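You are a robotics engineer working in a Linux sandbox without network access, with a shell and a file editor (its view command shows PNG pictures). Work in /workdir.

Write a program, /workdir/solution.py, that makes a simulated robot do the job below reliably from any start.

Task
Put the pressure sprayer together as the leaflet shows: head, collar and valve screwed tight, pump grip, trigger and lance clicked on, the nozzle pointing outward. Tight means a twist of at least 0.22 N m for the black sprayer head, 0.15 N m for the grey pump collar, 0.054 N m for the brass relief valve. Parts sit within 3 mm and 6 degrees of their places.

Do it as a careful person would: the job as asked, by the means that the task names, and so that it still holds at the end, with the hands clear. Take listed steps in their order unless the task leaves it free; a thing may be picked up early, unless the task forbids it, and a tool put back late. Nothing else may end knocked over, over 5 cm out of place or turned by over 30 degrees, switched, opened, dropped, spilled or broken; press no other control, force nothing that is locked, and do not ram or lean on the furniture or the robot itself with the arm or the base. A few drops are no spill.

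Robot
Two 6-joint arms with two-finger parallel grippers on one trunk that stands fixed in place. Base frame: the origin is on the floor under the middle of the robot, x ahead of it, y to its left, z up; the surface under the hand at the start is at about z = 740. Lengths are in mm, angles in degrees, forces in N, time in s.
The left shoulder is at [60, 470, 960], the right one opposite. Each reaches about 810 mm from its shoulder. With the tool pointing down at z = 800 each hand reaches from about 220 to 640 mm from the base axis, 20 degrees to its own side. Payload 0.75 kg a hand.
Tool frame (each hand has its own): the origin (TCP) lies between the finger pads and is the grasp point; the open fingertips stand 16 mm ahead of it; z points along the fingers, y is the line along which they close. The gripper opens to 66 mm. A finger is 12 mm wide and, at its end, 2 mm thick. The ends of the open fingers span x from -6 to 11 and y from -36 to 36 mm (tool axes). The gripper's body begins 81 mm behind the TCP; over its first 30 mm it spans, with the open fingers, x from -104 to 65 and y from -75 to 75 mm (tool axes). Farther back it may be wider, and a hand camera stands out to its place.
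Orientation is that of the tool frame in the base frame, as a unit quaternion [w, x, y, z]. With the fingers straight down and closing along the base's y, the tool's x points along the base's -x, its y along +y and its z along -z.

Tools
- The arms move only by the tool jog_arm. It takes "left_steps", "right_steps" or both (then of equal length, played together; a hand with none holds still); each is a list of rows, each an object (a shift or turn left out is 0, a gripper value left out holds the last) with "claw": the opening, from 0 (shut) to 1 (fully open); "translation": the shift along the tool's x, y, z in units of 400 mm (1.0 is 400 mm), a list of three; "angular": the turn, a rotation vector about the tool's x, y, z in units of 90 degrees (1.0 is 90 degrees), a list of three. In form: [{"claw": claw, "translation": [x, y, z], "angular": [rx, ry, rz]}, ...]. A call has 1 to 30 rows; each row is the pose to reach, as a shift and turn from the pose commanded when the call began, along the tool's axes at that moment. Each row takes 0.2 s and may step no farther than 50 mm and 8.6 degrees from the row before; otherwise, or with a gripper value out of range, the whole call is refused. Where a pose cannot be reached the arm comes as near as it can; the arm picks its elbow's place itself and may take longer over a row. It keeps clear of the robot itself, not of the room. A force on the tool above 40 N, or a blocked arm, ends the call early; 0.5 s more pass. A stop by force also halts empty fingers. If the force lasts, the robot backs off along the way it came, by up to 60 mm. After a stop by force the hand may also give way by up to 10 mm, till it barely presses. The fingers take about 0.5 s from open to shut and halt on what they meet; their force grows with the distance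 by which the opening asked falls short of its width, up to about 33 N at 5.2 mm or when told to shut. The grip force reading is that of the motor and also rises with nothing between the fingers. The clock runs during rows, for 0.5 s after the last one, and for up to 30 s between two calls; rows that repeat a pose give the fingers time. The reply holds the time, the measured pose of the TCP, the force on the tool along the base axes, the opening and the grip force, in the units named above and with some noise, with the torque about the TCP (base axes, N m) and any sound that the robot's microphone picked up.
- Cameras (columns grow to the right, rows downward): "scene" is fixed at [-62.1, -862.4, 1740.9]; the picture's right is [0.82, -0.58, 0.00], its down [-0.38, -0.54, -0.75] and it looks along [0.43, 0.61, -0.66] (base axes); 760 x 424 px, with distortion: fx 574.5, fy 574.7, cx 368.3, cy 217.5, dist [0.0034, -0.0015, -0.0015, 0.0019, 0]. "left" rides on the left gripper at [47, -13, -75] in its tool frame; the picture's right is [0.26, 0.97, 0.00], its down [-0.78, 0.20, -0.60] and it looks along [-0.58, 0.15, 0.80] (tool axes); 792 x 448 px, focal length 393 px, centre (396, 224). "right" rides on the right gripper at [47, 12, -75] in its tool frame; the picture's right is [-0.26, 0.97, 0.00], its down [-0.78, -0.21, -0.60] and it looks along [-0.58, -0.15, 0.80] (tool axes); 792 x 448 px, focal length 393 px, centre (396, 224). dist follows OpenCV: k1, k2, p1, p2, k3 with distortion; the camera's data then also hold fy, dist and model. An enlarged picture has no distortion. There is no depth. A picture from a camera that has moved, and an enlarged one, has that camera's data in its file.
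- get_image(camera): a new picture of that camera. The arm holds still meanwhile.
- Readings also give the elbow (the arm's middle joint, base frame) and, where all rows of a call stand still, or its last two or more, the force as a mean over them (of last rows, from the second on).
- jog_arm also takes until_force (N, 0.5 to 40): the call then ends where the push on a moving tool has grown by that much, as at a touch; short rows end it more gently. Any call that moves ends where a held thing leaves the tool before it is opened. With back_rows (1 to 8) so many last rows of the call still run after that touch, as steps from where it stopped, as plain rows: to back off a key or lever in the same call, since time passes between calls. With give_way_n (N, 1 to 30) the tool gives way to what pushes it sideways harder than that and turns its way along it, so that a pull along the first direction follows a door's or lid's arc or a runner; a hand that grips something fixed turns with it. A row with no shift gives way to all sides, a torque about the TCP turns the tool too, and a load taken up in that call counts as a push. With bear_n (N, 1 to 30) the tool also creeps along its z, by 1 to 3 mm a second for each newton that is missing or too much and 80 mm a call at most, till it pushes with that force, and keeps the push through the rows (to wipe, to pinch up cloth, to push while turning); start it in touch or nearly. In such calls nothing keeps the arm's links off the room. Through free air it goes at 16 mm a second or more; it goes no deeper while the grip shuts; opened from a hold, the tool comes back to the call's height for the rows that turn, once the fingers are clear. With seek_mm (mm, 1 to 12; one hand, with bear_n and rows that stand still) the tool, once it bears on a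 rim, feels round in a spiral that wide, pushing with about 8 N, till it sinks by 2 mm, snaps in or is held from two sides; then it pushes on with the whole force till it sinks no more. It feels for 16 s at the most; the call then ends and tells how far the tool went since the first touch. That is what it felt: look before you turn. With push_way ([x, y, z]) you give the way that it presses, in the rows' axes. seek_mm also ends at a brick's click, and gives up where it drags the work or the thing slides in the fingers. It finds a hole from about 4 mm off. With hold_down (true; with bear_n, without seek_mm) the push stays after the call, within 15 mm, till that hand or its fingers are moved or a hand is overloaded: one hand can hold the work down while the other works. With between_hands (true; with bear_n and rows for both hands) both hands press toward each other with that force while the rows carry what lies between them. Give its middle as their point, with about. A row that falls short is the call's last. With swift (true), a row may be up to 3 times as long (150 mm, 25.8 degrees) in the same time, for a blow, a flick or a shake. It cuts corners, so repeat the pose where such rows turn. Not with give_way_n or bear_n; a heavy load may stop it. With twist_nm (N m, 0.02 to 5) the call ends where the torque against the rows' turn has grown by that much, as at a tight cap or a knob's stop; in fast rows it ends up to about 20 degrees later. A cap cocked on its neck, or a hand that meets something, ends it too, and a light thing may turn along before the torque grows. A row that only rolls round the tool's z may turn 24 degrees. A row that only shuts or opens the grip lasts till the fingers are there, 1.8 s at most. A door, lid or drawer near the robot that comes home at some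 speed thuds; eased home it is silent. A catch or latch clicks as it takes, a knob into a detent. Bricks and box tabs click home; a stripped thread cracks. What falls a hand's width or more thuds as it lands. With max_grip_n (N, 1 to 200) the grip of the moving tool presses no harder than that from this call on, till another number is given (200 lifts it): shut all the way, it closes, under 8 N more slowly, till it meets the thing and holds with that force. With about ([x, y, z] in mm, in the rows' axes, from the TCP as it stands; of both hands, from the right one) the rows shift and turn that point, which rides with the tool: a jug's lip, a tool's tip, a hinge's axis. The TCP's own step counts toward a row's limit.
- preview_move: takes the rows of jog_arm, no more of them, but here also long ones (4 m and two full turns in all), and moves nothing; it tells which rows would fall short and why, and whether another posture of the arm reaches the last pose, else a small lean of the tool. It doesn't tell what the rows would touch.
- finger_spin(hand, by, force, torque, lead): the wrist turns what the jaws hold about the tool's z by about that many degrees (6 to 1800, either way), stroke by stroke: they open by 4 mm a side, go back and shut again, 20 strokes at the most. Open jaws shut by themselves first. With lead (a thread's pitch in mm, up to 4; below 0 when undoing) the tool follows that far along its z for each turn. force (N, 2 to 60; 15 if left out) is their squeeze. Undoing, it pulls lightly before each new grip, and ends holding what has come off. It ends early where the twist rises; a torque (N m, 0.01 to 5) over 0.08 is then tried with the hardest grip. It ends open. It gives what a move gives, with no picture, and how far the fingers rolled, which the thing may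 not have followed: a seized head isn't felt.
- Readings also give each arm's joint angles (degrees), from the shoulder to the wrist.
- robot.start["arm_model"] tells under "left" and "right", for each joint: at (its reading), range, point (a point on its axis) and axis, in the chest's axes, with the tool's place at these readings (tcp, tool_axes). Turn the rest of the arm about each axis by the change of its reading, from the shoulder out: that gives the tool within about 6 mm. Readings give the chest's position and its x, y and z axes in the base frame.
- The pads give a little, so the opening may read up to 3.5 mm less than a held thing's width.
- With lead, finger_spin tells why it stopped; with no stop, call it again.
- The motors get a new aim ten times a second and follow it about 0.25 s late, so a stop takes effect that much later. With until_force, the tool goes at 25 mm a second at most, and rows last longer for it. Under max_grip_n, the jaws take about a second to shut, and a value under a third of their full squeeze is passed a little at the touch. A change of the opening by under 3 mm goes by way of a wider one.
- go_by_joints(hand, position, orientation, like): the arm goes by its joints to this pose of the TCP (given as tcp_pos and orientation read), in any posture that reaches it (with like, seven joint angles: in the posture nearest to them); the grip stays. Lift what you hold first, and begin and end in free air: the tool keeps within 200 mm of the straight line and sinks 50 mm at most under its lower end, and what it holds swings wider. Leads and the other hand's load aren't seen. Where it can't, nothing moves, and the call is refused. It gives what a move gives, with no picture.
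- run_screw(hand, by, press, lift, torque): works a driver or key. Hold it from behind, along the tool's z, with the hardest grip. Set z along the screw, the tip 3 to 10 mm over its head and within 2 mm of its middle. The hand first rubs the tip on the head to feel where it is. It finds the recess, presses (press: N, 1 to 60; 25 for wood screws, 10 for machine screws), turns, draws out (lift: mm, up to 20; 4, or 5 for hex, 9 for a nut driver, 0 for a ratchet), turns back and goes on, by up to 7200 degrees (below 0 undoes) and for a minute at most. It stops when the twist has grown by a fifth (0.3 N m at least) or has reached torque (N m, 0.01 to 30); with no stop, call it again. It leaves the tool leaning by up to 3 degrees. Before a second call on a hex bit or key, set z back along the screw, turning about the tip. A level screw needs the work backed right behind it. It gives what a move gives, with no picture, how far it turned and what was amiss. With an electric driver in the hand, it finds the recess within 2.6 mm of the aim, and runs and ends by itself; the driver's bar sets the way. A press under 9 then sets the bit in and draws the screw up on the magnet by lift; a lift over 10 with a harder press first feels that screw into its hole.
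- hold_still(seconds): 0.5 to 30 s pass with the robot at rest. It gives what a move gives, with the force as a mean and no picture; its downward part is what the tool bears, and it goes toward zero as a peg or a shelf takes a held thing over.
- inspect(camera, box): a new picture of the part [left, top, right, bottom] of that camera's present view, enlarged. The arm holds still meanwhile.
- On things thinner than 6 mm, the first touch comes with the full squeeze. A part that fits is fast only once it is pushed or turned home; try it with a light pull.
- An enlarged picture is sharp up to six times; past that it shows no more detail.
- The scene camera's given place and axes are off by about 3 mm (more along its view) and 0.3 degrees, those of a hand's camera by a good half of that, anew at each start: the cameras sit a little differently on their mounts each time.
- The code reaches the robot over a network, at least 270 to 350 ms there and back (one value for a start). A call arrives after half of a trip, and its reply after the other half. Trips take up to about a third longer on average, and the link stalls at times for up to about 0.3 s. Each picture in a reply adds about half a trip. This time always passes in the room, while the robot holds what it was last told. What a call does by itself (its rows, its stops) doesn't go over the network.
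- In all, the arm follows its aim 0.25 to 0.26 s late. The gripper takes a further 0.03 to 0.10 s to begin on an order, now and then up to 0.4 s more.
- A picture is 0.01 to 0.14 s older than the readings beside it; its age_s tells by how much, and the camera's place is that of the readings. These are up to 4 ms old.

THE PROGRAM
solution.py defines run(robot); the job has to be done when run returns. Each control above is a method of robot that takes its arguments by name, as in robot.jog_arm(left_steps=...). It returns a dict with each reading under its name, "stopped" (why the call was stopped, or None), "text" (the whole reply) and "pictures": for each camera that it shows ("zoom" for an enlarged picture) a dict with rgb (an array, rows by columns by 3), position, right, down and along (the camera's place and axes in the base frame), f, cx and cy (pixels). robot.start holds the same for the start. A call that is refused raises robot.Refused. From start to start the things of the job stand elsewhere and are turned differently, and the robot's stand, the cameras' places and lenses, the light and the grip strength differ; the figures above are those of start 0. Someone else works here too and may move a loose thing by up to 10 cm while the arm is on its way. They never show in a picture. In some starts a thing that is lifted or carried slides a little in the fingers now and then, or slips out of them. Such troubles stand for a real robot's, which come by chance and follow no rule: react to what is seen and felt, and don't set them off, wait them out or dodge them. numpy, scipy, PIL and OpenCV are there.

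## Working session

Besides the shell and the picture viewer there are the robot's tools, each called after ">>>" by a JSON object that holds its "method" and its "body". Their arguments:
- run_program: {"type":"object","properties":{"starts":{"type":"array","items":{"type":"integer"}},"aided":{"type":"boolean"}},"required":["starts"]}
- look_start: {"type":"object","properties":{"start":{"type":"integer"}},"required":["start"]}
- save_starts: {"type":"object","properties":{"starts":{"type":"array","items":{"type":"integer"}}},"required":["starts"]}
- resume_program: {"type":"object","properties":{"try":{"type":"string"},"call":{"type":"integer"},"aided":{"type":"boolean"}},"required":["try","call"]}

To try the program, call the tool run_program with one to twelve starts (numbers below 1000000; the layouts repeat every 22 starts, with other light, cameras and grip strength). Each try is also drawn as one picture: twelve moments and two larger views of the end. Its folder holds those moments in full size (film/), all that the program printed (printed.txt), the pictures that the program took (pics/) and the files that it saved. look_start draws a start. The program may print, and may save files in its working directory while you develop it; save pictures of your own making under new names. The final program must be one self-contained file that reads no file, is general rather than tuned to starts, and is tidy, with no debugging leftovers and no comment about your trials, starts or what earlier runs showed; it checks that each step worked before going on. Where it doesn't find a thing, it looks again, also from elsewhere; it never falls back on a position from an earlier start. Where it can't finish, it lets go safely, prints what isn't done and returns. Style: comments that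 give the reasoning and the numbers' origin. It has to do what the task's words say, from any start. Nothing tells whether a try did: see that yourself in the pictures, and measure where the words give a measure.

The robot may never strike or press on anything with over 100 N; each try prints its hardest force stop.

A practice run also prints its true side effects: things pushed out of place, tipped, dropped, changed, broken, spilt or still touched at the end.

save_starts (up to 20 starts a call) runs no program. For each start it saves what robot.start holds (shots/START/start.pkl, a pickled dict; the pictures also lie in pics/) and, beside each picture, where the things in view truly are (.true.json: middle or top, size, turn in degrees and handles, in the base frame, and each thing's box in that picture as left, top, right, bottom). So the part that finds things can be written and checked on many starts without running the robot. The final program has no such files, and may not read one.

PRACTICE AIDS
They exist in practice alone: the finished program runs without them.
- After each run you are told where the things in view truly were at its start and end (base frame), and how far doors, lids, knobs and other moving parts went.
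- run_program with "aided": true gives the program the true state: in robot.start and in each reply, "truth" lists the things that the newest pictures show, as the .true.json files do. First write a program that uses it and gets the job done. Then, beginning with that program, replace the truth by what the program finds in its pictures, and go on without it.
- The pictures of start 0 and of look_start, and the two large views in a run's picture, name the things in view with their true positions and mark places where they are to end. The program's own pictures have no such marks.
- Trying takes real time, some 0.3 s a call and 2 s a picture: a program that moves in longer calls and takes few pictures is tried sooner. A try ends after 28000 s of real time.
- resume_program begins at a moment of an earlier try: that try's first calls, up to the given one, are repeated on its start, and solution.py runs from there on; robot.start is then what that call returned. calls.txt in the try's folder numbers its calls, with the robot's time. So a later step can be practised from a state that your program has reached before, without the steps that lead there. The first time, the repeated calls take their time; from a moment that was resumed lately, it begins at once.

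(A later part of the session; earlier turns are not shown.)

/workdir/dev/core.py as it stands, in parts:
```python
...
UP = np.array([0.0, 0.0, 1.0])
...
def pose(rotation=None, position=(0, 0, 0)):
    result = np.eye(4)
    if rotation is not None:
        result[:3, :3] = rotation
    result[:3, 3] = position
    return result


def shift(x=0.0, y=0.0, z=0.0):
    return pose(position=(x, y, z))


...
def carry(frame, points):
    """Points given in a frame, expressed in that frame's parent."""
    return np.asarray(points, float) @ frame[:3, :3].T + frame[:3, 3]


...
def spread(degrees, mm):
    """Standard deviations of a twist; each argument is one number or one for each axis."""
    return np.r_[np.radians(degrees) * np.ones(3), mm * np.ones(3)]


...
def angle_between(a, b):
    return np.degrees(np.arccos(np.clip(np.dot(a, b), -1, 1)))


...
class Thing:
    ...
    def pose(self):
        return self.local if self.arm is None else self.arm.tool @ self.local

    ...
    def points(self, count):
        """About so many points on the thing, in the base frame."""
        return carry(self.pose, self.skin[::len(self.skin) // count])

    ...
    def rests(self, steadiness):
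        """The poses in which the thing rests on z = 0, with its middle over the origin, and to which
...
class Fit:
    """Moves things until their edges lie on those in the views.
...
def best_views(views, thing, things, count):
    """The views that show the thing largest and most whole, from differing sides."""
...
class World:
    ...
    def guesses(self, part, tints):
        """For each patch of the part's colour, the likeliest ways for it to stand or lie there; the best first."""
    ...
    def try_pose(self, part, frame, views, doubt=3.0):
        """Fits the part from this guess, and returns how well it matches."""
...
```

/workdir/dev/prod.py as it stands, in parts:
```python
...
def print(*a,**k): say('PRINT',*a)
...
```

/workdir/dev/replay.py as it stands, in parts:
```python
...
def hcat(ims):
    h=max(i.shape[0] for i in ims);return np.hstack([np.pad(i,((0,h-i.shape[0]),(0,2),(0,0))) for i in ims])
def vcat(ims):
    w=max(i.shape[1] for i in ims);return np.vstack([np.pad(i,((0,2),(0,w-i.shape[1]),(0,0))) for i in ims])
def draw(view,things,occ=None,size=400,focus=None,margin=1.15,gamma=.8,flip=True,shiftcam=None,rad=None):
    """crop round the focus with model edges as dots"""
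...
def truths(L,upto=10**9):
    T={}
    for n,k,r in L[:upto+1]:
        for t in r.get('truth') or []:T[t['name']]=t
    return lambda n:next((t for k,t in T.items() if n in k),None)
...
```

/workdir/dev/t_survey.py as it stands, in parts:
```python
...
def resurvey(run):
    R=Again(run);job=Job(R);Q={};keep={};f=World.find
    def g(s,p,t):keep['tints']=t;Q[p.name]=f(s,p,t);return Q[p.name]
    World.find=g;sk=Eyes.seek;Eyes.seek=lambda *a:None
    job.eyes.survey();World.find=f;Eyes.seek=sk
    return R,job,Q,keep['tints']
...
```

```bash
cd /workdir && cat src/50_fitting.py src/25_parts.py; cat dev/replay.py dev/t_find.py; ls runs/046_start184 runs/046_start184/pics | head -40
```

```text
# --------------------------------------------------------------------------------------
# Fitting the things' edges to pictures
# --------------------------------------------------------------------------------------

CAMERA_PLAY = {"left": 0.5, "right": 0.5, "scene": 1.0}     # mm left over after the calibration
CANDIDATES = 5                                              # picture edges kept for each model point


def in_sight(view, points, things):
    """Which points the view shows, hidden neither by these things nor by the robot."""
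    eye = view.frame[:3, 3]
    pixels, depth = view.project(points)
    seen = view.shows(pixels, 2) & (depth > 15)
    if not seen.any():
        return seen
    rays = points - eye
    for thing in things:
        if thing.local is not None:
            frame = thing.pose_in(view)
            towards = carry(frame, thing.middle) - eye
            share = np.clip(rays @ towards / (rays ** 2).sum(1), 0, 1)
            near = seen & (norm(share[:, None] * rays - towards) < thing.radius + 1)
            if near.any():
                seen[near] = ~Placed(thing.shape, frame).hides(points[near], eye)
    if seen.any():
        seen[seen] = ~view.robot.hides(points[seen], eye, margin=0.8)
    return seen


class Sighting:
    """One thing's visible edge points in one view, and the picture's edges within `reach` of each.

    offsets, strengths: how far along its normal (mm) each candidate lies, and how clear it is.
    slopes: how a point moves along its normal with the thing's twist about its middle.
    normals: those normals in the base frame.
    """

    def __init__(self, view, thing, things, reach):
        frame = thing.pose_in(view)
        eye = view.frame[:3, 3]
        grain = max(norm(carry(frame, thing.middle) - eye) / view.focal, reach / 24, 0.1)   # mm a pixel
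        self.view, self.thing, self.grain = view, thing, grain
        rows = Placed(thing.shape, frame).edges(eye, max(2.5 * grain, min(thing.radius / 30, 8 * grain), 0.7))
        rows = rows[in_sight(view, rows[:, 0], things)]
        normals = np.cross(unit(rows[:, 0] - eye), rows[:, 1])
        rows, normals = rows[norm(normals) > 0.25], unit(normals[norm(normals) > 0.25])
        outward = (normals * rows[:, 2]).sum(1)
        self.points, self.normals = rows[:, 0], np.where(outward[:, None] < 0, -normals, normals)
        self.outline = outward != 0
        self.weights = np.where(self.outline, 1.0, 0.6)
        arms, ways = carry(inverse(frame), self.points) - thing.middle, self.normals @ frame[:3, :3]
        self.slopes = np.c_[np.cross(arms, ways), ways]
        self.offsets = self.strengths = np.zeros((0, CANDIDATES))
        if len(rows):
            self.search(max(int(reach / grain) + 2, 5))

    def search(self, count):
        view, grain = self.view, self.grain
        sideways = np.cross(self.normals, unit(self.points - view.frame[:3, 3]))
        steps, lanes = np.arange(-count - 2, count + 3) * grain, np.arange(-2, 3) * grain
        spots = (self.points[:, None, None] + steps[:, None] * self.normals[:, None, None]
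                 + lanes[:, None, None] * sideways[:, None, None])
        strip = view.sample(spots, grain)                       # point, lane, step, colour
        tone = np.log(strip + 14)       # contrast counts by ratio, except in the noise of the darkest tones
        line = tone.mean(1)
        across = norm(line[:, 2:] - line[:, :-2])
        along = norm(tone[:, 3:].mean(1) - tone[:, :2].mean(1))[:, 1:-1] * 2 / 3
        before, here, after = across[:, :-2], across[:, 1:-1], across[:, 2:]
        clear = here ** 2 / (here ** 2 + 0.07 ** 2 + 6 * along[:, 1:-1] ** 2) * (here / (here + 0.1)) ** 0.5
        clear *= (here > before) & (here >= after)
        offsets = steps[2:-2] + grain * np.clip((after - before) / (4 * here - 2 * after - 2 * before + 1e-9), -1, 1)
        best = np.argsort(-clear * np.exp(-(offsets / steps[-1]) ** 2 / 2), axis=1)[:, :CANDIDATES]
        self.offsets, self.strengths = (np.take_along_axis(a, best, 1) for a in (offsets, clear))

    def matches(self):
        """For each point, from 0 to 1: whether a clear edge lies on it."""
        return (self.strengths * np.exp(-self.offsets ** 2 / (2 * max(0.4, self.grain) ** 2))).max(1, initial=0)


class Fit:
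    """Moves things until their edges lie on those in the views.

    `doubts` gives for each thing the spread of its twist about its middle, in its own axes.
    The first view's camera is taken as true; the others may shift by their play.
    Afterwards `quality` is each thing's share of matched edge.
    """

    def __init__(self, views, doubts, things):
        self.views, self.movers = [view for view in views if view is not None], list(doubts)
        self.things = [thing for thing in things if thing not in doubts] + self.movers
        plays = [np.full(3, CAMERA_PLAY[view.camera] if i else 0.01) for i, view in enumerate(self.views)]
        self.spreads = np.concatenate([np.maximum(doubts[thing], 1e-4) for thing in self.movers] + plays)
        self.state, self.random = np.zeros(len(self.spreads)), np.random.default_rng(0)
        self.origins = [thing.local for thing in self.movers], [view.frame for view in self.views]
        reach = max(2.5 * norm(doubts[thing] * np.repeat([thing.radius / 2, 1], 3)) / 1.7 for thing in self.movers)
        reach = min(reach, 16.0) + 1.5
        try:
            while reach > 1.6:
                self.improve(reach, tries=48)
                reach /= 2
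            self.improve(1.2, tries=1)
            self.sightings = self.look(1.2)
        finally:
            for view, frame in zip(self.views, self.origins[1]):
                view.frame = frame
        self.quality = {}
        for thing in self.movers:
            own = [s for s in self.sightings if s.thing is thing]
            self.quality[thing] = sum(s.matches() @ s.weights for s in own) / (sum(s.weights.sum() for s in own) + 5)

    def look(self, reach):
        return [Sighting(view, thing, self.things, reach) for view in self.views for thing in self.movers]

    def improve(self, reach, tries):
        """Robust least squares from several random beginnings at once; the best end is kept."""
        sightings, blocks = self.look(reach), []
        for s in sightings:
            blocks.append(np.zeros((len(s.points), len(self.state))))
            thing, view = 6 * self.movers.index(s.thing), 6 * len(self.movers) + 3 * self.views.index(s.view)
            blocks[-1][:, thing:thing + 6], blocks[-1][:, view:view + 3] = s.slopes, -s.normals
        slopes = np.vstack(blocks)
        offsets = np.vstack([s.offsets for s in sightings]).T[:, None].astype(np.float32)
        strengths = np.vstack([s.strengths * s.weights[:, None] for s in sightings]).T[:, None].astype(np.float32)
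        finest = np.concatenate([np.full(len(s.points), max(0.25, 0.7 * s.grain)) for s in sightings])
        prior = self.spreads ** -2.0
        steps = self.random.normal(size=(tries, len(prior))) * self.spreads * 1.3
        steps[0] = 0
        steps /= np.maximum(1, np.sqrt(((steps @ slopes.T) ** 2).sum(1) / (len(slopes) + 1)) * 2.5 / reach)[:, None]
        for width in np.geomspace(reach / 3, max(reach / 12, 0.25), 8):
            variance = (np.maximum(width, finest) ** 2).astype(np.float32)
            misses = offsets - (steps @ slopes.T).astype(np.float32)
            likely = strengths * np.exp(np.maximum(-misses ** 2 / (2 * variance), -30))
            total = likely.sum(0) + 0.15                # the chance that the true edge isn't seen
            trust = 0.15 / variance / total             # neighbouring points err together
            pull = (trust * (likely * misses).sum(0)) @ slopes - prior * (self.state + steps)
            curvature = (slopes.T * (trust * likely.sum(0))[:, None]) @ slopes + np.diag(prior)
            steps = steps + 1.3 * np.linalg.solve(curvature, pull[..., None])[..., 0]
        merit = 0.15 * np.log(likely.max(0, initial=0) + 0.15).sum(1) - (self.state + steps) ** 2 @ prior / 2
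        self.state = self.state + steps[merit.argmax()]
        twists, shifts = np.split(self.state, [6 * len(self.movers)])
        for thing, origin, twist in zip(self.movers, self.origins[0], twists.reshape(-1, 6)):
            thing.local = origin @ shift(*thing.middle) @ twist_pose(twist) @ shift(*-thing.middle)
        for view, origin, offset in zip(self.views, self.origins[1], shifts.reshape(-1, 3)):
            view.frame = shift(*offset) @ origin


# --------------------------------------------------------------------------------------
# The things on the table
# --------------------------------------------------------------------------------------

class Thing:
    """A rigid thing. `local` is its pose in the base frame or, while an arm holds it, in the tool's."""

    def __init__(self, name, shape, colour=None, turned=True):
        self.name, self.shape, self.colour = name, shape, colour
        self.turned = turned        # looks the same all round its axis
        self.local = self.arm = None
        self.skin = shape.surface(6.0)
        self.middle = (self.skin.min(0) + self.skin.max(0)) / 2
        self.radius = norm(self.skin - self.middle).max()

    @property
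    def pose(self):
        return self.local if self.arm is None else self.arm.tool @ self.local

    @property
    def centre(self):
        return carry(self.pose, self.middle)

    def points(self, count):
        """About so many points on the thing, in the base frame."""
        return carry(self.pose, self.skin[::len(self.skin) // count])

    def pose_in(self, view):
        return self.local if self.arm is None else view.tools[self.arm.side] @ self.local

    def probes(self):
        """Some points in the thing, and some in the air close round it."""
        points = np.random.default_rng(0).uniform(self.skin.min(0) - 10, self.skin.max(0) + 10, (4000, 3))
        around = Hull(self.skin).distance(points)
        return points[self.shape.distance(points) < 0][:150], points[(around > 3) & (around < 10)][:150]

    @functools.cache
    def rests(self, steadiness):
        """The poses in which the thing rests on z = 0, with its middle over the origin, and to which
        it comes back when it is tilted by `steadiness` degrees."""
        most = 90 if self.name == "seal" else 180       # the seal is alike on both sides
        tilts = [turn_x(np.radians(tilt)) @ turn_z(np.radians(roll)) for tilt in range(0, most + 1, 2)
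                 for roll in ([0] if self.turned or tilt % 180 == 0 else range(0, 360, 5))]
        ups = np.array(tilts)[:, 2]
        grid = np.array(list(itertools.product(*np.linspace(self.skin.min(0), self.skin.max(0), 30).T)))
        mass_centre = grid[self.shape.distance(grid) < 0].mean(0)
        heights = ((mass_centre - self.skin[ConvexHull(self.skin).vertices]) @ ups.T).max(0)
        frames = [spin(yaw) @ pose(tilt) @ shift(*-self.middle) for tilt, height in zip(tilts, heights)
                  if height <= heights[ups @ tilt[2] > np.cos(np.radians(steadiness + 0.1))].min()
                  for yaw in ([0] if self.turned and abs(tilt[2, 2]) > 0.99 else range(0, 360, 15))]
        return [shift(z=-carry(frame, self.skin)[:, 2].min()) @ frame for frame in frames]


def cup(x, y, radius, height, bore):
    outline = (0, 0), (radius, 0), (radius, height), (bore, height), (bore, 0.1), (0, 0.1)
    return Placed(Lathe(*outline), shift(x, y))


FLASK_BODY = (0, 0), (52, 0), (52, 9.8), (51.8, 9.8), (51.8, 16.7), (39.3, 64), (26.9, 106), (26.9, 128), (21.2, 133)
# Where the handle and the short arm of the head have their holes (x), and their top (z).
VALVE_HOLE, TRIGGER_HOLE, LANCE_HOLE, DECK = -40.3, -70.3, 40.8, 46.0


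def make_parts():
    """The parts in the leaflet's order. Sizes were measured in enlarged pictures; each frame
    stands at the part's foot with z along its axis, x towards the lance's side."""
    nozzle = Placed(Lathe((0, 0), (5.6, 0), (6.5, 10), (2.7, 18), (0, 18)), pose(turn_y(np.radians(76)), (40, 0, 65.7)))
    bends = [(0, 0, 35), (0, 0, 48.4), (3.2, 0, 54.6), (8.8, 0, 57.5), (40.5, 0, 65.9)]
    return [
        Thing("flask", colour="teal", shape=Lathe(
            *FLASK_BODY, (21.2, 149), (20.4, 150), (18.3, 150), (18.3, 10), (0, 10))),
        Thing("strainer", colour="pale", shape=Lathe(
            (0, 0), (16.8, 0), (16.8, 85), (21, 85), (21, 88), (16, 88), (16, 94.5), (15, 96),
            (14, 96), (14, 3), (0, 3))),
        Thing("seal", colour="red", shape=Lathe((17.2, 0), (21.2, 0), (21.2, 4.2), (17.2, 4.2))),
        Thing("head", colour="black", turned=False, shape=Union(
            Lathe((22, 0), (26.4, 0), (26.4, 19), (26, 21), (26, 43.5), (21.9, 50), (16.5, 50), (16.5, 60.5),
                  (14, 62), (14, 28), (22, 28)),
            block((-87.6, -24), (-9.3, 9.3), (28.3, DECK), 2), block((24, 51.8), (-9.3, 9.3), (26.3, DECK), 2),
            block((-87.3, -76.3), (-8.7, 8.7), (4.5, 33), 2),
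            Mouth((VALVE_HOLE, 0, DECK), 4.1), Mouth((TRIGGER_HOLE, 0, DECK), 4.1), Mouth((LANCE_HOLE, 0, DECK), 4.9))),
        Thing("barrel", colour="yellow", shape=Lathe(
            (0, 0), (10.4, 0), (12.6, 3), (12.6, 115), (16.1, 115), (16.1, 118), (11, 118), (11, 4), (0, 4))),
        Thing("rod", colour="pale", shape=Lathe(
            (0, 0), (8, 0), (10, 4), (10, 12.5), (4, 16), (4, 140.5), (3, 142), (0, 142))),
        Thing("collar", colour="pale", shape=Lathe(
            (17.5, 0), (21.2, 0), (21.2, 14.8), (20.2, 17), (4.5, 17), (4.5, 14), (17.5, 14))),
        Thing("grip", colour="yellow", shape=Lathe(
            (4.3, 0), (9, 0), (9, 10.5), (19, 15.6), (19, 25.3), (14.3, 30), (0, 30), (0, 12), (4.3, 12))),
        Thing("valve", colour="yellow", shape=Lathe(
            (0, 0), (2.7, 0), (3.7, 1), (3.7, 9), (7.9, 9), (7.9, 22.4), (7, 25), (3, 25), (3, 28), (0, 28))),
        Thing("trigger", colour="red", shape=Lathe(
            (0, 0), (2.6, 0), (3.6, 1), (3.6, 9), (9.2, 9), (10.3, 11), (10.3, 20), (7.8, 23), (0, 23))),
        Thing("lance", colour="yellow", turned=False, shape=Union(
            Lathe((0, 0), (3.5, 0), (4.5, 1), (4.5, 14), (7.8, 14), (7.8, 33.7), (4.8, 36), (0, 36)),
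            nozzle, *[tube(start, end, 3.1) for start, end in zip(bends, bends[1:])])),
    ]


# The three parts that come in holders of the board, in its frame.
HOLDERS = {"seal": shift(-90, 230, 8), "rod": shift(-90, -130, 0), "lance": shift(20, -300, 2) @ spin(-90)}


def make_fixtures():
    """What belongs to the board, in the frame of the middle of its top (x away from the robot)."""
    return [
        Thing("board", block((-160, 160), (-420, 420), (-BOARD_THICKNESS, 0)), turned=False),
        Thing("rails", Union(*[block((-115, -65), (y - 3, y + 3), (0, 8)) for y in (219, 241)])),
        Thing("barrel cup", cup(-60, 330, 19, 23, 13.5)), Thing("rod cup", cup(-90, -130, 17.3, 21, 11.2)),
        Thing("valve cup", cup(20, -140, 11.5, 10, 5)), Thing("trigger cup", cup(20, -220, 11.5, 10, 5)),
        Thing("lance cup", Union(cup(20, -300, 12, 16, 5.5), block((9, 31), (-338.5, -329.5), (0, 62)))),
        Thing("leaflet", loft((-9, 172, 400, -395, 55), (260, 340, 400, -395, 55))),
    ]


import pickle,cv2,numpy as np,glob,sys
from core import *
from mont import mont,plot
np.set_printoptions(suppress=True,precision=2,linewidth=190)
def load(run):
    L=[];f=open(run+'/log.pkl','rb')
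    while True:
        try:L.append(pickle.load(f))
        except Exception:return L
def withpics(run,r):
    r=dict(r);r['pictures']={c:dict(p,rgb=cv2.imread(picfile(run,p['file']))[:,:,::-1]) for c,p in r['pictures'].items()};return r
class Fake:
    def __init__(s,start):s.start=start
def views_of(run,L,rig,lo=1,hi=9999):
    V={}
    for n,k,r in L[1:]:
        if 'left_tcp_pos' in r:rig.link.readings=r
        for c,p in r['pictures'].items():
            i=int(p['file'].split('_')[0])
            if lo<=i<=hi:V[i]=View(rig,k['camera'],withpics(run,r)['pictures'][c])
    return V
def open_run(run):
    L=load(run);rig=Rig(Fake(withpics(run,L[0][2])))
    try:
        e=pickle.load(open(run+'/cal.pkl','rb'))
        for c in e:rig.errors_of(c)[:]=e[c]
    except FileNotFoundError:pass
    return L,rig

_files={}
def picfile(run,f):
    i=int(f.split('_')[0]) if isinstance(f,str) else f
    if i==0:return run+'/pics/'+f
    if run not in _files:_files[run]=sorted(glob.glob(run+'/pics/*.png'),key=lambda x:int(x.split('/')[-1].split('_')[0]));_files[run]=_files[run][len(pickle.load(open(run+'/log.pkl','rb'))[2]['pictures']):]
    return _files[run][i-1]
def rectify(v,O,ex,ey,xr,yr,s,step=5,gamma=1):
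    xs=np.arange(xr[0],xr[1],1/s);ys=np.arange(yr[1],yr[0],-1/s)
    P=np.asarray(O)+xs[None,:,None]*ex+ys[:,None,None]*ey;u=v.project(P)[0].astype(np.float32)
    im=cv2.remap(v.rgb[:,:,::-1],u[...,0],u[...,1],cv2.INTER_CUBIC);im=(255*(im/255)**gamma).astype(np.uint8);g=im.copy()
    for x in np.arange(np.ceil(xr[0]/step)*step,xr[1],step):cv2.line(g,(int(round((x-xr[0])*s)),0),(int(round((x-xr[0])*s)),9999),(255,0,0) if x%(2*step)==0 else (255,255,0))
    for y in np.arange(np.ceil(yr[0]/step)*step,yr[1],step):cv2.line(g,(0,int(round((yr[1]-y)*s))),(9999,int(round((yr[1]-y)*s))),(255,0,0) if y%(2*step)==0 else (255,255,0))
    im=cv2.addWeighted(im,.72,g,.28,0)
    for x in np.arange(np.ceil(xr[0]/step/2)*step*2,xr[1],step*2):cv2.putText(im,'%d'%x,(int((x-xr[0])*s)-6,10),0,.35,(255,0,0))
    for y in np.arange(np.ceil(yr[0]/step/2)*step*2,yr[1],step*2):cv2.putText(im,'%d'%y,(0,int((yr[1]-y)*s)+4),0,.35,(255,0,0))
    return im
def hcat(ims):
    h=max(i.shape[0] for i in ims);return np.hstack([np.pad(i,((0,h-i.shape[0]),(0,2),(0,0))) for i in ims])
def vcat(ims):
    w=max(i.shape[1] for i in ims);return np.vstack([np.pad(i,((0,2),(0,w-i.shape[1]),(0,0))) for i in ims])
def draw(view,things,occ=None,size=400,focus=None,margin=1.15,gamma=.8,flip=True,shiftcam=None,rad=None):
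    """crop round the focus with model edges as dots"""
    occ=occ if occ is not None else things;focus=things[0] if focus is None else focus
    c=carry(focus.pose_in(view),focus.middle) if hasattr(focus,'middle') else np.asarray(focus,float);u,d=view.project(c);r=(rad or focus.radius*margin)*view.focal/d;s=size/2/r
    sg=-1 if flip and view.frame[2,1]>0 else 1
    M=np.array([[sg*s,0,size/2-sg*s*u[0]],[0,sg*s,size/2-sg*s*u[1]]]);src=view.rgb[:,:,::-1]
    if s<.7:src=cv2.GaussianBlur(src,(0,0),.4/s)
    im=cv2.warpAffine(np.ascontiguousarray(src),M,(size,size),flags=cv2.INTER_CUBIC);im=(255*(im/255)**gamma).astype(np.uint8)
    for t in things:
        S=Sighting(view,t,occ,1.2)
        for p,m,o in zip(view.project(S.points)[0],S.matches(),S.outline):
            q=M@np.r_[p,1];cv2.circle(im,(int(q[0]*16),int(q[1]*16)),14,((0,255,0) if o else (255,255,0)) if m>.3 else (255,0,255),-1,cv2.LINE_AA,4)
    return im
def truths(L,upto=10**9):
    T={}
    for n,k,r in L[:upto+1]:
        for t in r.get('truth') or []:T[t['name']]=t
    return lambda n:next((t for k,t in T.items() if n in k),None)
def surveyed(run):
    L,rig=open_run(run);V=list(views_of(run,L,rig,1,26).values());T=truths(L,52)
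    e,pts=pickle.load(open(run+'/cal2.pkl','rb'))
    for c in e:rig.errors_of(c)[:]=e[c]
    for v in V:v.place(rig)
    W=World();tints=[Tints(v) for v in V];W.find_board(tints);pts=pts[W.on_table(pts)];level(rig,V,pts,W.ground(pts));W.fit_board(V)
    return L,rig,V,T,W,tints
def crop(view,c,rad,size,img=None):
    u,d=view.project(c);s=size/2/(rad*view.focal/d);sg=-1 if view.frame[2,1]>0 else 1
    return cv2.warpAffine(np.ascontiguousarray(view.rgb[:,:,::-1] if img is None else img),np.array([[sg*s,0,size/2-sg*s*u[0]],[0,sg*s,size/2-sg*s*u[1]]]),(size,size))
def at_cp(run,label):
    """rig, world and the run's views, with the state of that checkpoint"""
    S=pickle.load(open('runs/%s/cp_%s.pkl'%(run,label),'rb'));rig=Rig(Fake(pickle.load(open(S['start'],'rb'))));W=World()
    for c,e in S['err'].items():rig.errors_of(c)[:]=e
    for t in [*W.parts.values(),*W.fixtures.values()]:t.local=S['things'][t.name]
    for s,a in rig.arms.items():
        l=S['arms'][s][3]
        if l:W.parts[l].arm=a
    L=load('runs/'+run);return rig,W,views_of('runs/'+run,L,rig)
def side(v,t,xr,yr,s=14,step=2):
    F=t.pose_in(v);ez=F[:3,2];ex=unit(np.cross(ez,v.frame[:3,3]-F[:3,3]));return rectify(v,F[:3,3],ex,ez,xr,yr,s,step)
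def pics_at(run,L,call):
    return [cv2.imread(picfile(run,p['file'])) for p in L[call][2]['pictures'].values()]
from replay import *
import time
for run in sys.argv[1:]:
    L,rig=open_run(run);V=list(views_of(run,L,rig,1,26).values());T=truths(L,52);t0=time.time()
    try:e,pts=pickle.load(open(run+'/cal2.pkl','rb'))
    except FileNotFoundError:
        for c in rig.first:rig.errors_of(c)[:]=0
        for v in V:v.place(rig)
        n,pts=calibrate(rig,V);e={c:rig.errors_of(c).copy() for c in rig.first};pickle.dump((e,pts),open(run+'/cal2.pkl','wb'))
    for c in e:rig.errors_of(c)[:]=e[c]
    for v in V:v.place(rig)
    W=World();tints=[Tints(v) for v in V];W.find_board(tints);pts=pts[W.on_table(pts)];level(rig,V,pts,W.ground(pts));W.fit_board(V);print(run[-7:],'',end='')
    o=[];E=[]
    for n in 'flask head seal rod lance barrel strainer grip collar trigger valve'.split():
        p=W.parts[n];q=W.find(p,tints);t=T(n);E.append(p.centre-t['centre'] if p.local is not None else [99,99,99]);o.append((n,q,angle_between(p.pose[:3,2],UP)-t['tilt'] if p.local is not None else 0))
    m=np.median(E,0)*[1,1,0]
    print('  ',' '.join('%s %.2f%s'%(n[:4],q,'' if norm(e-m)<4.5 and abs(a)<2.5 else ' !!%.0f/%.0f'%(norm(e-m),a)) for (n,q,a),e in zip(o,E)),'%.0fs'%(time.time()-t0))
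runs/046_start184:
calls.txt
film
film.png
log.pkl
out.txt
pics
printed.txt
solution.py

runs/046_start184/pics:
000_left.json
000_left.png
000_right.json
000_right.png
000_scene.json
000_scene.png
006_scene.json
006_scene.png
007_zoom.json
007_zoom.png
008_zoom.json
008_zoom.png
009_zoom.json
009_zoom.png
011_left.json
011_left.png
014_left.json
014_left.png
016_left.json
016_left.png
019_left.json
019_left.png
021_left.json
021_left.png
024_left.json
024_left.png
026_left.json
026_left.png
029_left.json
```

```bash
cd /workdir && cat dev/t_survey.py; cat dev/prod.py | head -90; ls runs/046_start184/pics | tail -50 | tr '\n' ' '
```

```text
from replay import *
import json
class Again:
    class Refused(Exception):pass
    def __init__(s,run):s.run=run;s.L=load(run);s.n=0;s.start=withpics(run,s.L[0][2])
    def __getattr__(s,name):
        def f(**k):
            s.n+=1;assert s.L[s.n][0]==name,(s.n,name,s.L[s.n][0]);return withpics(s.run,s.L[s.n][2])
        return f
def resurvey(run):
    R=Again(run);job=Job(R);Q={};keep={};f=World.find
    def g(s,p,t):keep['tints']=t;Q[p.name]=f(s,p,t);return Q[p.name]
    World.find=g;sk=Eyes.seek;Eyes.seek=lambda *a:None
    job.eyes.survey();World.find=f;Eyes.seek=sk
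    return R,job,Q,keep['tints']
if __name__=='__main__':
  for run in sys.argv[1:]:
    R,job,Q,tints=resurvey(run);T=truths(R.L,R.n)
    print(run[5:],' '.join('%s %.2f%s'%(n[:4],Q[n],'' if p.local is not None and T(n) and norm(p.centre-T(n)['centre'])<5 else '!MISS' if p.local is None else '!%.0f'%norm(p.centre-T(n)['centre']) if T(n) else '?') for n,p in job.world.parts.items()),flush=True)
# ---- hooks for the production job ----
import functools,traceback
RESUME=None;STOP_AFTER=None;SHOTS=True
def print(*a,**k): say('PRINT',*a)
def _name(x):
    if isinstance(x,Thing):return x.name
    if isinstance(x,Arm):return x.side[0].upper()
    if isinstance(x,(float,np.floating)):return '%.2f'%x
    if isinstance(x,(int,str,bool,np.integer,np.bool_)):return str(x)
    if isinstance(x,(list,tuple)) and x and isinstance(x[0],(Thing,Arm)):return '['+','.join(map(_name,x))+']'
    if isinstance(x,Plan):return 'plan(%s c%.1f h%.0f pitch%.0f roll%s yaw%.0f)'%(x.arm.side[0],x.cost,x.hold.height,np.degrees(np.arcsin(-x.grasp[2,2])),'0' if x.grasp[2,0]<=1e-6 else '180',x.yaw)
    return ''
_depth=[0]
def trace(cls,name,after=None,quiet=False):
    f=cls.__dict__[name];static=isinstance(f,staticmethod);f=getattr(cls,name)
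    @functools.wraps(f)
    def g(*a,**k):
        lab=name+'('+' '.join(x for x in [_name(x) for x in a]+['%s=%s'%(n,_name(v)) for n,v in k.items() if _name(v)] if x)+')'
        if not quiet:say('.'*_depth[0]+lab)
        _depth[0]+=1;t0=time.process_time()
        try:r=f(*a,**k)
        except Exception as e:
            _depth[0]-=1
            if not getattr(e,'_said',0):say('.'*_depth[0]+'!!',lab,type(e).__name__,e);e._said=1
            raise
        _depth[0]-=1;x=after(r,*a,**k) if after else '';dt=time.process_time()-t0
        if _name(r) or x or (quiet and dt>2):say('.'*_depth[0]+(lab if quiet else name),'->',_name(r),x or '','cpu%.0f'%dt if dt>2 else '')
        return r
    setattr(cls,name,staticmethod(g) if static else g)
def _tru(n):
    k={'flask':'flask','head':'head','collar':'collar','grip':'grip','rod':'rod','barrel':'barrel'}.get(n,n);t=truth(k)
    return '' if not t else 'true %s y%d t%d%s'%([round(v,1) for v in t['centre']],t['yaw'],t['tilt'],'' if t['n']>=_st['n']-2 else '(old)')
def _where(p): return 'None' if p.local is None else '%s t%.0f'%(p.centre.round(1),angle_between(p.pose[:3,2],UP))
def _off(sp,p):
    o=sp.offset(p);return 'off%s tilt%.1f yaw%.0f'%(o[:3,3].round(1),angle_between(o[:3,2],UP),heading(o[:3,0]))
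_fits=[]
_fit_init=Fit.__init__
def _fi(s,*a):_fit_init(s,*a);s.locals=[t.local for t in s.movers];_fits.append(s);del _fits[:-4]
Fit.__init__=_fi
def _showfit(F,label):
    keep=[t.local for t in F.movers]
    for t,l in zip(F.movers,F.locals):t.local=l
    if SHOTS:
        for v,o in zip(F.views,F.state[6*len(F.movers):].reshape(-1,3)):wshot(v,F.movers,F.things,label,shift(*o)@v.frame)
    for t,l in zip(F.movers,keep):t.local=l
    return ' '.join('%s q%.2f d%s r%s'%(t.name,F.quality[t],F.state[6*i+3:6*i+6].round(1),np.degrees(F.state[6*i:6*i+3]).round(1)) for i,t in enumerate(F.movers))+' '+''.join(v.camera[0] for v in F.views)
def wshot(view,things,occ,label,frame):
    import copy
    view=copy.copy(view);view.frame=frame;h,w=view.rgb.shape[:2];s=384/w
    im=cv2.resize(np.ascontiguousarray(view.rgb[:,:,::-1]),(384,217),interpolation=cv2.INTER_AREA);im=(255*(im/255)**.75).astype(np.uint8)
    for t in things:
        S=Sighting(view,t,occ,1.2)
        for p,m in zip(view.project(S.points)[0],S.matches()):
            q=np.clip((p+.5)*s-.5,-999,9999);cv2.circle(im,(int(q[0]*16),int(q[1]*16)),10,(0,255,0) if m>.3 else (255,0,255),-1,cv2.LINE_AA,4)
    if view.frame[2,1]>0:im=np.ascontiguousarray(im[::-1,::-1])
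    l='%d %s %s'%(_st['n'],view.camera[0],label);cv2.putText(im,l,(2,12),0,.42,(0,0,0),3);cv2.putText(im,l,(2,12),0,.42,(0,255,255),1)
    _shots.append(1);cv2.imwrite('shot_%04d_%03d.jpg'%(_st['n'],len(_shots)),im)
trace(Eyes,'fit',lambda r,s,v,d:_showfit(_fits[-1],'+'.join(t.name for t in d)),True)
trace(Eyes,'search',lambda r,s,v,t,*a:_showfit(max([f for f in _fits if t in f.quality],key=lambda f:f.quality[t]),'search '+t.name),True)
trace(Eyes,'survey',lambda r,s:'\n'+'\n'.join('   %s %s %s'%(p.name,_where(p),_tru(p.name)) for p in s.world.parts.values()))
trace(Eyes,'seek',lambda r,s,p,*a:_where(p)+' '+_tru(p.name));trace(Eyes,'confirm');trace(World,'find',None,True)
trace(Hands,'grasp',lambda r,s,p,*a:r and 'w%.1f q%s'%(r.arm.width,np.degrees(r.arm.joints).round()));trace(Hands,'release');trace(Hands,'put');trace(Hands,'put_aside');trace(Hands,'turn_over');trace(Hands,'make_room')
trace(Pilot,'travel',None,True);trace(Pilot,'watch',lambda r,s,arm,P,*a,**k:'az%.0f el%.0f d%.0f'%(lambda w:(heading(w),np.degrees(np.arcsin(-unit(w)[2])),norm(w)))(P.mean(0)-arm.camera_at(arm.joints)[:3,3]),True);trace(Pilot,'park',None,True)
def _settled(r,s,target,tol,point=PADS,tries=8):
    m=s.miss(target,point,s.joints);return 'miss%s %.1fdeg'%(m[3:].round(1),np.degrees(norm(m[:3]))) if norm(m/tol)>1 or tol[3]<1.05 else ''
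trace(Arm,'settle',_settled,True)
trace(Sprayer,'locate',lambda r,s,a:'%s y%.0f %s %s'%(s.frame()[:3,3].round(1),heading(s.frame()[:3,0]),_tru('flask'),_tru('head') if s.head in s.fitted else ''),True);trace(Sprayer,'look_at',lambda r,s,p,a:_off(s,p)+' '+_tru(p.name),True)
trace(Screwer,'strokes',lambda r,s,*a:'M%.2f'%s.arm.reading('moment')[2],True);trace(Screwer,'tighten',None,True);trace(Screwer,'look',lambda r,s:_tru(s.part.name),True);trace(Screwer,'turn_sprayer');trace(Job,'face',lambda r,s,p:'y%.0f'%s.sprayer.heading,True);trace(Sprayer,'seek')
trace(Job,'hold_over');trace(Job,'enter');trace(Job,'hook');trace(Job,'recover');trace(Job,'finish');trace(Job,'is_on_sprayer')
trace(Job,'measure',lambda r,s,arm,h,b,**k:'rel%s tilt%.1f'%((arm.load.pose-s.sprayer.place(arm.load,h,b))[:3,3].round(1),angle_between(arm.load.pose[:3,2],UP)),True)
trace(Job,'lower',lambda r,s,arm,*a:_off(s.sprayer,arm.load),True);trace(Job,'line_up');trace(Job,'click')
_pg=plan_grasps
def plan_grasps(*a,**k):
    t0=time.process_time();r=_pg(*a,**k)
    if len(a)<5 and sys._getframe(1).f_code.co_name=='take':say('.'*_depth[0]+'plans',*map(_name,r[:2]),'cpu%.0f'%(time.process_time()-t0))
    return r
def job_state(job): return dict(yaw=job.yaw,clicked=[p.name for p in job.clicked],fitted=[p.name for p in job.sprayer.fitted],boards=job.eyes.boards,rng=job.pilot.random,pic=_st['pic'],readings={k:v for k,v in job.rig.link.readings.items() if k not in('pictures','left','right','scene','zoom')})
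def job_restore(job,S):
    restore(job.rig,job.world,S);X=S['extra'];P=job.world.parts
    job.yaw=X['yaw'];job.clicked={P[n] for n in X['clicked']};job.sprayer.fitted=[P[n] for n in X['fitted']];job.eyes.boards=X['boards'];job.pilot.random=X['rng'];job.rig.link.readings=X['readings']
_do=Job.do
class Enough(Exception):pass
def _do2(s,part,**k):
    checkpoint(part.name,s.rig,s.world,job_state(s));t0,n0,c0=_st['t'],_st['n'],time.process_time();_do(s,part,**k)
    say('DONE',part.name,'%.0fs %d calls cpu%.0f'%(_st['t']-t0,_st['n']-n0,time.process_time()-c0))
    if part.name==STOP_AFTER:raise Enough()
Job.do=_do2
_run=run
def run(robot):
    spy=Spy(robot)
063_right.json 063_right.png 066_right.json 066_right.png 070_right.json 070_right.png 072_right.json 072_right.png 073_zoom.json 073_zoom.png 076_right.json 076_right.png 078_right.json 078_right.png 079_zoom.json 079_zoom.png 082_right.json 082_right.png 084_right.json 084_right.png 085_zoom.json 085_zoom.png 088_right.json 088_right.png 090_right.json 090_right.png 091_zoom.json 091_zoom.png 094_left.json 094_left.png 096_left.json 096_left.png 097_zoom.json 097_zoom.png 100_left.json 100_left.png 102_left.json 102_left.png 103_zoom.json 103_zoom.png 106_left.json 106_left.png 108_left.json 108_left.png 111_left.json 111_left.png 113_left.json 113_left.png 114_zoom.json 114_zoom.png 
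```

```bash
cd /workdir && cat > /tmp/a.py <<'E'
from t_survey import *
run='runs/046_start184'
R,job,Q,tints=resurvey(run);T=truths(R.L,R.n)
print(Q);print(T('grip'))
W=job.world;p=W.parts['grip'];views=[t.view for t in tints]
ims=[]
for gs in W.guesses(p,tints):
    print('patch')
    for g in gs:
        q=W.try_pose(p,g,views);print(round(q,2),carry(g,p.middle),g[2,2].round(2),'->',p.centre,angle_between(p.pose[:3,2],UP).round())
c=np.array(T('grip')['centre'])
for rest in p.rests(4):
    if abs(rest[2,2])>.99:
        q=W.try_pose(p,shift(c[0],c[1],749)@rest,views);print(q,p.centre,rest[2,2])
        ims.append(hcat([draw(v,[p],W.things,300,margin=1.8) for v in best_views(views,p,W.things,5)]))
cv2.imwrite('v/a.png',vcat(ims))
E
./py /tmp/a.py
```

```text
{'rod': np.float64(0.5443214881811177), 'lance': np.float64(0.4076496052429688), 'seal': np.float64(0.572732053617938), 'flask': np.float64(0.5040434585857734), 'head': np.float64(0.5945578903871714), 'barrel': np.float64(0.4579756975341861), 'strainer': np.float64(0.40899430903324324), 'collar': np.float64(0.5199641932561836), 'grip': np.float64(0.26837662357349923), 'valve': np.float64(0.3604391870715176), 'trigger': np.float64(0.48929581879780465)}
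{'name': 'yellow pump grip', 'centre': [619.0, 1.0, 764.0], 'size': [38.0, 38.0, 30.0], 'yaw': 103.0, 'tilt': 0, 'foot_top_z': [749.0, 779.0]}
patch
0.27 [617.56   8.   764.  ] 1.0 -> [616.43  10.2  763.83] 0.0
0.2 [615.12   8.   764.6 ] 0.53 -> [620.41  11.32 762.84] 40.0
0.27 [620.     3.12 767.77] 0.0 -> [620.81   3.81 763.04] 80.0
0.26 [622.44   3.12 767.77] 0.0 -> [623.51   4.24 765.99] 94.0
0.22 [620.     5.56 767.77] 0.0 -> [621.68   5.89 769.1 ] 94.0
0.18 [615.12   8.   764.6 ] 0.53 -> [619.56   3.1  761.96] 60.0
0.23 [617.56   8.   764.6 ] 0.53 -> [618.59   8.19 760.86] 61.0
0.22 [615.12  10.44 764.6 ] 0.53 -> [618.9    9.41 762.43] 68.0
patch
0.27 [614.64   9.36 764.  ] 1.0 -> [616.35  10.3  763.86] 0.0
0.19 [614.64   9.36 764.6 ] 0.53 -> [620.36   9.6  760.05] 63.0
0.18 [612.2  11.8 764.6] 0.53 -> [613.74  10.2  759.53] 60.0
0.18 [614.64   9.36 764.6 ] 0.53 -> [619.5    7.23 761.76] 56.0
0.2 [614.64   9.36 764.6 ] 0.53 -> [618.89  10.56 765.  ] 39.0
0.23 [614.64   9.36 764.6 ] 0.53 -> [615.2   11.25 764.68] 40.0
0.22 [614.64  11.8  764.6 ] 0.53 -> [618.59   9.56 763.45] 63.0
0.23 [614.64  11.8  764.6 ] 0.53 -> [619.16   9.95 763.8 ] 62.0
patch
0.21 [615.8   -1.36 764.  ] 1.0 -> [617.89   2.18 764.13] 0.0
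0.25 [620.68  -1.36 767.77] 0.0 -> [623.4    2.93 765.75] 96.0
0.26 [620.68  -1.36 767.77] 0.0 -> [623.3    2.47 765.7 ] 96.0
0.23 [618.24  -1.36 767.77] 0.0 -> [618.37   1.66 762.63] 82.0
0.26 [615.8   -1.36 767.77] 0.0 -> [617.37   4.85 763.27] 77.0
0.26 [623.12  -1.36 767.77] 0.0 -> [623.58   4.01 765.87] 94.0
0.16 [613.36  -1.36 767.77] 0.0 -> [614.17   0.16 765.35] 89.0
0.26 [618.24  -1.36 764.6 ] 0.53 -> [618.47   2.27 764.16] 49.0
patch
0.17 [629.36   6.44 767.77] 0.0 -> [628.37   7.3  769.14] 88.0
0.18 [629.36   8.88 767.77] 0.0 -> [628.29   7.38 769.2 ] 88.0
0.22 [629.36   4.   767.77] 0.0 -> [627.9    3.28 763.98] 75.0
0.23 [629.36   4.   767.77] 0.0 -> [627.97   3.4  763.93] 75.0
0.25 [629.36   8.88 767.77] 0.0 -> [623.1    6.85 766.24] 86.0
0.23 [629.36   1.56 767.77] 0.0 -> [629.67  -1.27 759.35] 98.0
0.22 [629.36  11.32 767.77] 0.0 -> [625.46  12.6  761.06] 86.0
0.23 [629.36   4.   764.  ] -1.0 -> [623.65   2.22 764.12] 180.0
0.2280192729761661 [622.5    2.72 764.06] 1.0
0.23332218422878992 [623.72   2.15 764.18] -1.0
```

View /workdir/v/a.png

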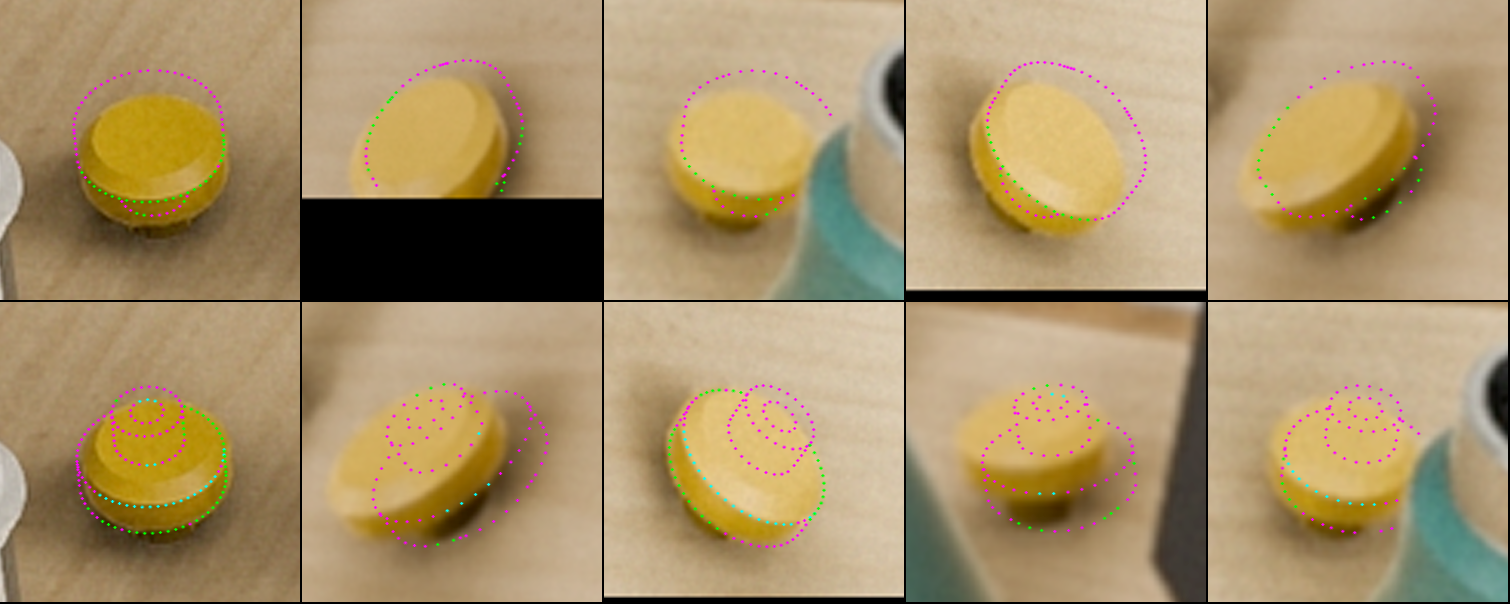

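```bash
cd /workdir && sed -n 95,240p src/40_camera.py; cat > /tmp/a.py <<'E'
from t_survey import *
run='runs/046_start184'
import core
_l=core.level
K={}
def lv(rig,views,points,heights):
    K['p']=points.copy();K['h']=heights.copy();return _l(rig,views,points,heights)
core.level=lv
R,job,Q,tints=resurvey(run);T=truths(R.L,R.n)
W=job.world;views=[t.view for t in tints]
print(W.board.local, T('board'))
for n,p in W.parts.items():
    t=T(n)
    if p.local is None:p.local=shift(*t['centre'])@shift(*-p.middle)
    V=best_views(views,p,W.things,5)
    q=Fit(V,{p:spread([1,1,0 if p.turned else 4],np.array([4,4,4]))},W.things).quality[p]
    print(n,round(q,2),p.centre,p.centre-t['centre'])
P,H=K['p'],K['h']
import matplotlib
E
./py /tmp/a.py
```

```text
        box = [int(round(edge)) for edge in np.r_[middle - half, middle + half]]
        return View(self, camera, self.link.call("inspect", camera=camera, box=box)["pictures"]["zoom"])


def find_features(view):
    """SIFT points on wood grain and print. The robot is dark and moves, so dark areas are left out."""
    grey = cv2.cvtColor(view.rgb, cv2.COLOR_RGB2GRAY)
    dark = (grey < 0.5 * np.percentile(grey, 75)).astype(np.uint8)
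    dark = cv2.dilate(cv2.erode(dark, np.ones((13, 13))), np.ones((29, 29)))
    points, traits = cv2.SIFT_create(1500, contrastThreshold=0.008, edgeThreshold=15).detectAndCompute(grey, 1 - dark)
    if len(points) < 2:
        return np.zeros((2, 2)), np.zeros((2, 128), np.float32)
    # OpenCV's SIFT reports its points a quarter of a pixel too far right and down.
    return np.array([p.pt for p in points]) - 0.25, np.sqrt(traits / traits.sum(1, keepdims=True))


def track_features(views):
    """Lists of (view index, pixel), one for each spot that several views show."""
    features = [find_features(view) for view in views]
    leader = {}

    def root(key):
        while leader.setdefault(key, key) != key:
            key = leader[key]
        return key

    for i, j in itertools.combinations(range(len(views)), 2):
        if views[i].camera == views[j].camera == "scene":
            continue
        likeness = features[i][1] @ features[j][1].T
        rows, best = np.arange(len(likeness)), likeness.argmax(1)
        mutual = likeness.max(0)[best] == likeness[rows, best]
        gap = 1 - likeness[rows, best]
        likeness[rows, best] = 0
        mine = np.flatnonzero(mutual & (gap < 0.6 * (1 - likeness.max(1))))     # Lowe's ratio, squared
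        if len(mine) < 12:
            continue
        flat = [(features[k][0][index] - views[k].centre) / views[k].focal
                for k, index in ((i, mine), (j, best[mine]))]
        agree = cv2.findEssentialMat(*flat, np.eye(3), cv2.USAC_MAGSAC, 0.999, 1 / 400)[1]
        if agree is not None and agree.sum() >= 10:
            for index in mine[agree[:, 0] > 0]:
                leader[root((i, index))] = root((j, best[index]))
    tracks = {}
    for i, index in list(leader):
        tracks.setdefault(root((i, index)), []).append((i, features[i][0][index]))
    return [track for track in tracks.values() if len({i for i, _ in track}) == len(track)]


def cross_matrix(vectors):
    return np.cross(np.eye(3), vectors[:, None, :])


def calibrate(rig, views):
    """Bundle adjustment: finds the arms' and cameras' errors that make all pictures agree.

    Returns the number of sightings that fit, for each camera, and the spots that were seen.
    """
    points, sightings = [], []
    for track in track_features(views):
        origins = np.array([views[i].frame[:3, 3] for i, _ in track])
        rays = np.vstack([views[i].rays(pixel) for i, pixel in track])
        point, crossing = nearest_point(origins, rays)
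        # Raw readings may be 6 degrees and more off, so only gross mismatches go out here.
        if crossing > 0.03 and -100 < point[2] - TABLE_Z < 350 and norm(unit(point - origins) - rays).max() < 0.2:
            sightings += [(i, len(points), *pixel) for i, pixel in track]
            points.append(point)
    if len(points) < 50:
        return dict.fromkeys(rig.first, 0), np.zeros((0, 3))
    points, sightings = np.array(points), np.array(sightings)
    in_view, of_point = sightings[:, :2].T.astype(int)
    seen = ((sightings[:, 2:] - np.array([view.centre for view in views])[in_view])
            / np.array([view.focal for view in views])[in_view, None])
    # How far each error is expected to go, from the task's figures.
    arm_spread = np.r_[np.radians([1, 1, 1, 4, 4, 4]), spread(0.2, 1.7), spread(0.4, 2.0)]
    prior = np.r_[arm_spread, arm_spread, spread(0.3, np.array([3, 3, 6]))] ** -2.0
    columns = {"left": slice(0, 18), "right": slice(18, 36), "scene": slice(36, 42)}
    noise = 0.5 / 393       # half a pixel of a hand camera
    for tolerance in np.r_[np.geomspace(60, 1.5, 14), [1.5] * 4]:
        frames, slopes = np.array([view.frame for view in views]), np.zeros((len(views), 6, 42))
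        for view, slope in zip(views, slopes):
            errors, back = rig.errors_of(view.camera), inverse(view.frame)
            slope[:, columns[view.camera]] = np.transpose(
                [pose_twist(back @ rig.camera_pose(view, errors + nudge)) / 1e-5
                 for nudge in 1e-5 * np.eye(len(errors))])
        axes = frames[in_view, :3, :3]
        local = np.einsum("ni,nij->nj", points[of_point] - frames[in_view, :3, 3], axes)
        miss = (local[:, :2] / local[:, 2:] - seen) / noise
        weight = 1 / np.sqrt(1 + (norm(miss) / tolerance) ** 2)
        lens = np.zeros((len(local), 2, 3))
        lens[:, 0, 0] = lens[:, 1, 1] = 1
        lens[:, :, 2] = -local[:, :2] / local[:, 2:]
        lens *= (weight / local[:, 2] / noise)[:, None, None]
        by_point = lens @ axes.transpose(0, 2, 1)
        by_error = np.concatenate([lens @ cross_matrix(local), -lens], 2) @ slopes[in_view]
        # Normal equations with the points eliminated; the last column is the right-hand side.
        rest = np.concatenate([by_error, (miss * weight[:, None])[:, :, None]], 2)
        own, mixed = np.tile(1e-4 * np.eye(3), (len(points), 1, 1)), np.zeros((len(points), 3, 43))
        np.add.at(own, of_point, by_point.transpose(0, 2, 1) @ by_point)
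        np.add.at(mixed, of_point, by_point.transpose(0, 2, 1) @ rest)
        solved = np.linalg.solve(own, mixed)
        rest = rest.reshape(-1, 43)
        reduced = rest.T @ rest - mixed.reshape(-1, 43).T @ solved.reshape(-1, 43)
        now = np.concatenate([rig.errors_of(camera) for camera in columns])
        step = -np.linalg.solve(reduced[:42, :42] + np.diag(prior), reduced[:42, 42] + prior * now)
        points -= solved @ np.r_[step, 1]
        for camera, part in columns.items():
            rig.errors_of(camera)[:] += step[part]
        for view in views:
            view.place(rig)
    fits = norm(miss) < 2
    cameras = np.array([view.camera for view in views])[in_view]
    return {camera: fits[cameras == camera].sum() for camera in columns}, points[np.bincount(of_point, fits) >= 2]


def level(rig, views, points, heights):
    """Turns and lifts the common frame so that most of these points come to their known heights."""
    middle, over = np.median(points, axis=0), points[:, 2] - heights
    terms, plane = np.c_[points[:, :2] - middle[:2], np.ones(len(points))], np.r_[0, 0, np.median(over)]
    for tolerance in np.geomspace(8, 0.7, 20):
        weight = 1 / (1 + ((over - terms @ plane) / tolerance) ** 2)
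        plane = np.linalg.lstsq(terms * weight[:, None], over * weight, rcond=None)[0]
    change = pose(swing(unit(np.r_[-plane[:2], 1]), UP), middle) @ shift(*-middle) @ shift(z=-plane[2])
    for arm in rig.arms.values():
        arm.errors[12:] = pose_twist(shift(*-arm.shoulder) @ change @ arm.foot(arm.errors) @ shift(*arm.shoulder))
    given = rig.first["scene"].given
    rig.scene_errors[:] = pose_twist(inverse(given) @ change @ given @ twist_pose(rig.scene_errors))
    for view in views:
        view.place(rig)


# Where the left hand goes to look over the table (the right one mirrors it): x, y, z, azimuth,
# pitch and roll. The poses exercise every joint, and stay 70 mm above the tallest part.
SURVEY = [(330, 480, 1050, 0, 95, 0), (500, 430, 990, -40, 100, 0), (470, 330, 1040, -30, 62, -10),
          (520, 150, 980, -35, 58, -15), (430, 200, 985, -30, 95, 80), (330, 230, 1060, -10, 85, 10),
          (330, 40, 1040, -15, 70, 0), (330, 40, 975, -55, 92, -110), (380, 90, 990, -50, 92, 30),
          (270, 200, 1000, -65, 62, -15), (240, 330, 1080, -30, 82, -10)]
PARKED = (300, 600, 1060, 20, 90, 0)
SCENE_DETAILS = [(800, -150, 860), (520, 250, 750), (520, -250, 750)]   # the leaflet and the table's halves


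def mirrored(arm, x, y, z, azimuth, pitch, roll):
    mirror = np.sign(arm.shoulder[1])
    return pose(tool_axes(azimuth * mirror, pitch, roll * mirror), (x, y * mirror, z))


[[  1.     0.01   0.   556.5 ]
 [ -0.01   1.    -0.    -3.24]
 [ -0.     0.     1.   749.  ]
 [  0.     0.     0.     1.  ]] {'name': 'sprayer kit board', 'centre': [558.0, -8.0, 776.0], 'size': [840.0, 320.0, 71.0], 'yaw': -91.0, 'tilt': 0, 'foot_top_z': [740.0, 811.0]}
flask 0.56 [489.49 -14.21 819.9 ] [ 1.49  3.79 -4.1 ]
strainer 0.45 [634.9   91.52 793.16] [-1.1   5.52 -3.84]
seal 0.56 [471.47 226.73 756.18] [-0.53  2.73 -2.82]
head 0.59 [695.75 271.77 775.12] [-0.25  5.77 -4.88]
barrel 0.46 [702.98 164.47 802.63] [ 0.98  6.47 -5.37]
rod 0.54 [ 467.63 -134.19  821.75] [1.63 1.81 1.75]
collar 0.48 [ 563.29 -179.96  755.28] [ 2.29  4.04 -2.72]
grip 0.43 [620.33   7.62 759.62] [ 1.33  6.62 -4.38]
valve 0.35 [ 436.77 -336.    765.15] [1.77 2.   4.15]
trigger 0.49 [ 557.88 -252.35  758.53] [ 3.88  2.65 -1.47]
lance 0.43 [ 574.95 -330.18  785.6 ] [ 2.95  2.82 -3.4 ]Traceback (most recent call last):
  File "/tmp/a.py", line 19, in <module>
    import matplotlib
ModuleNotFoundError: No module named 'matplotlib'
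```

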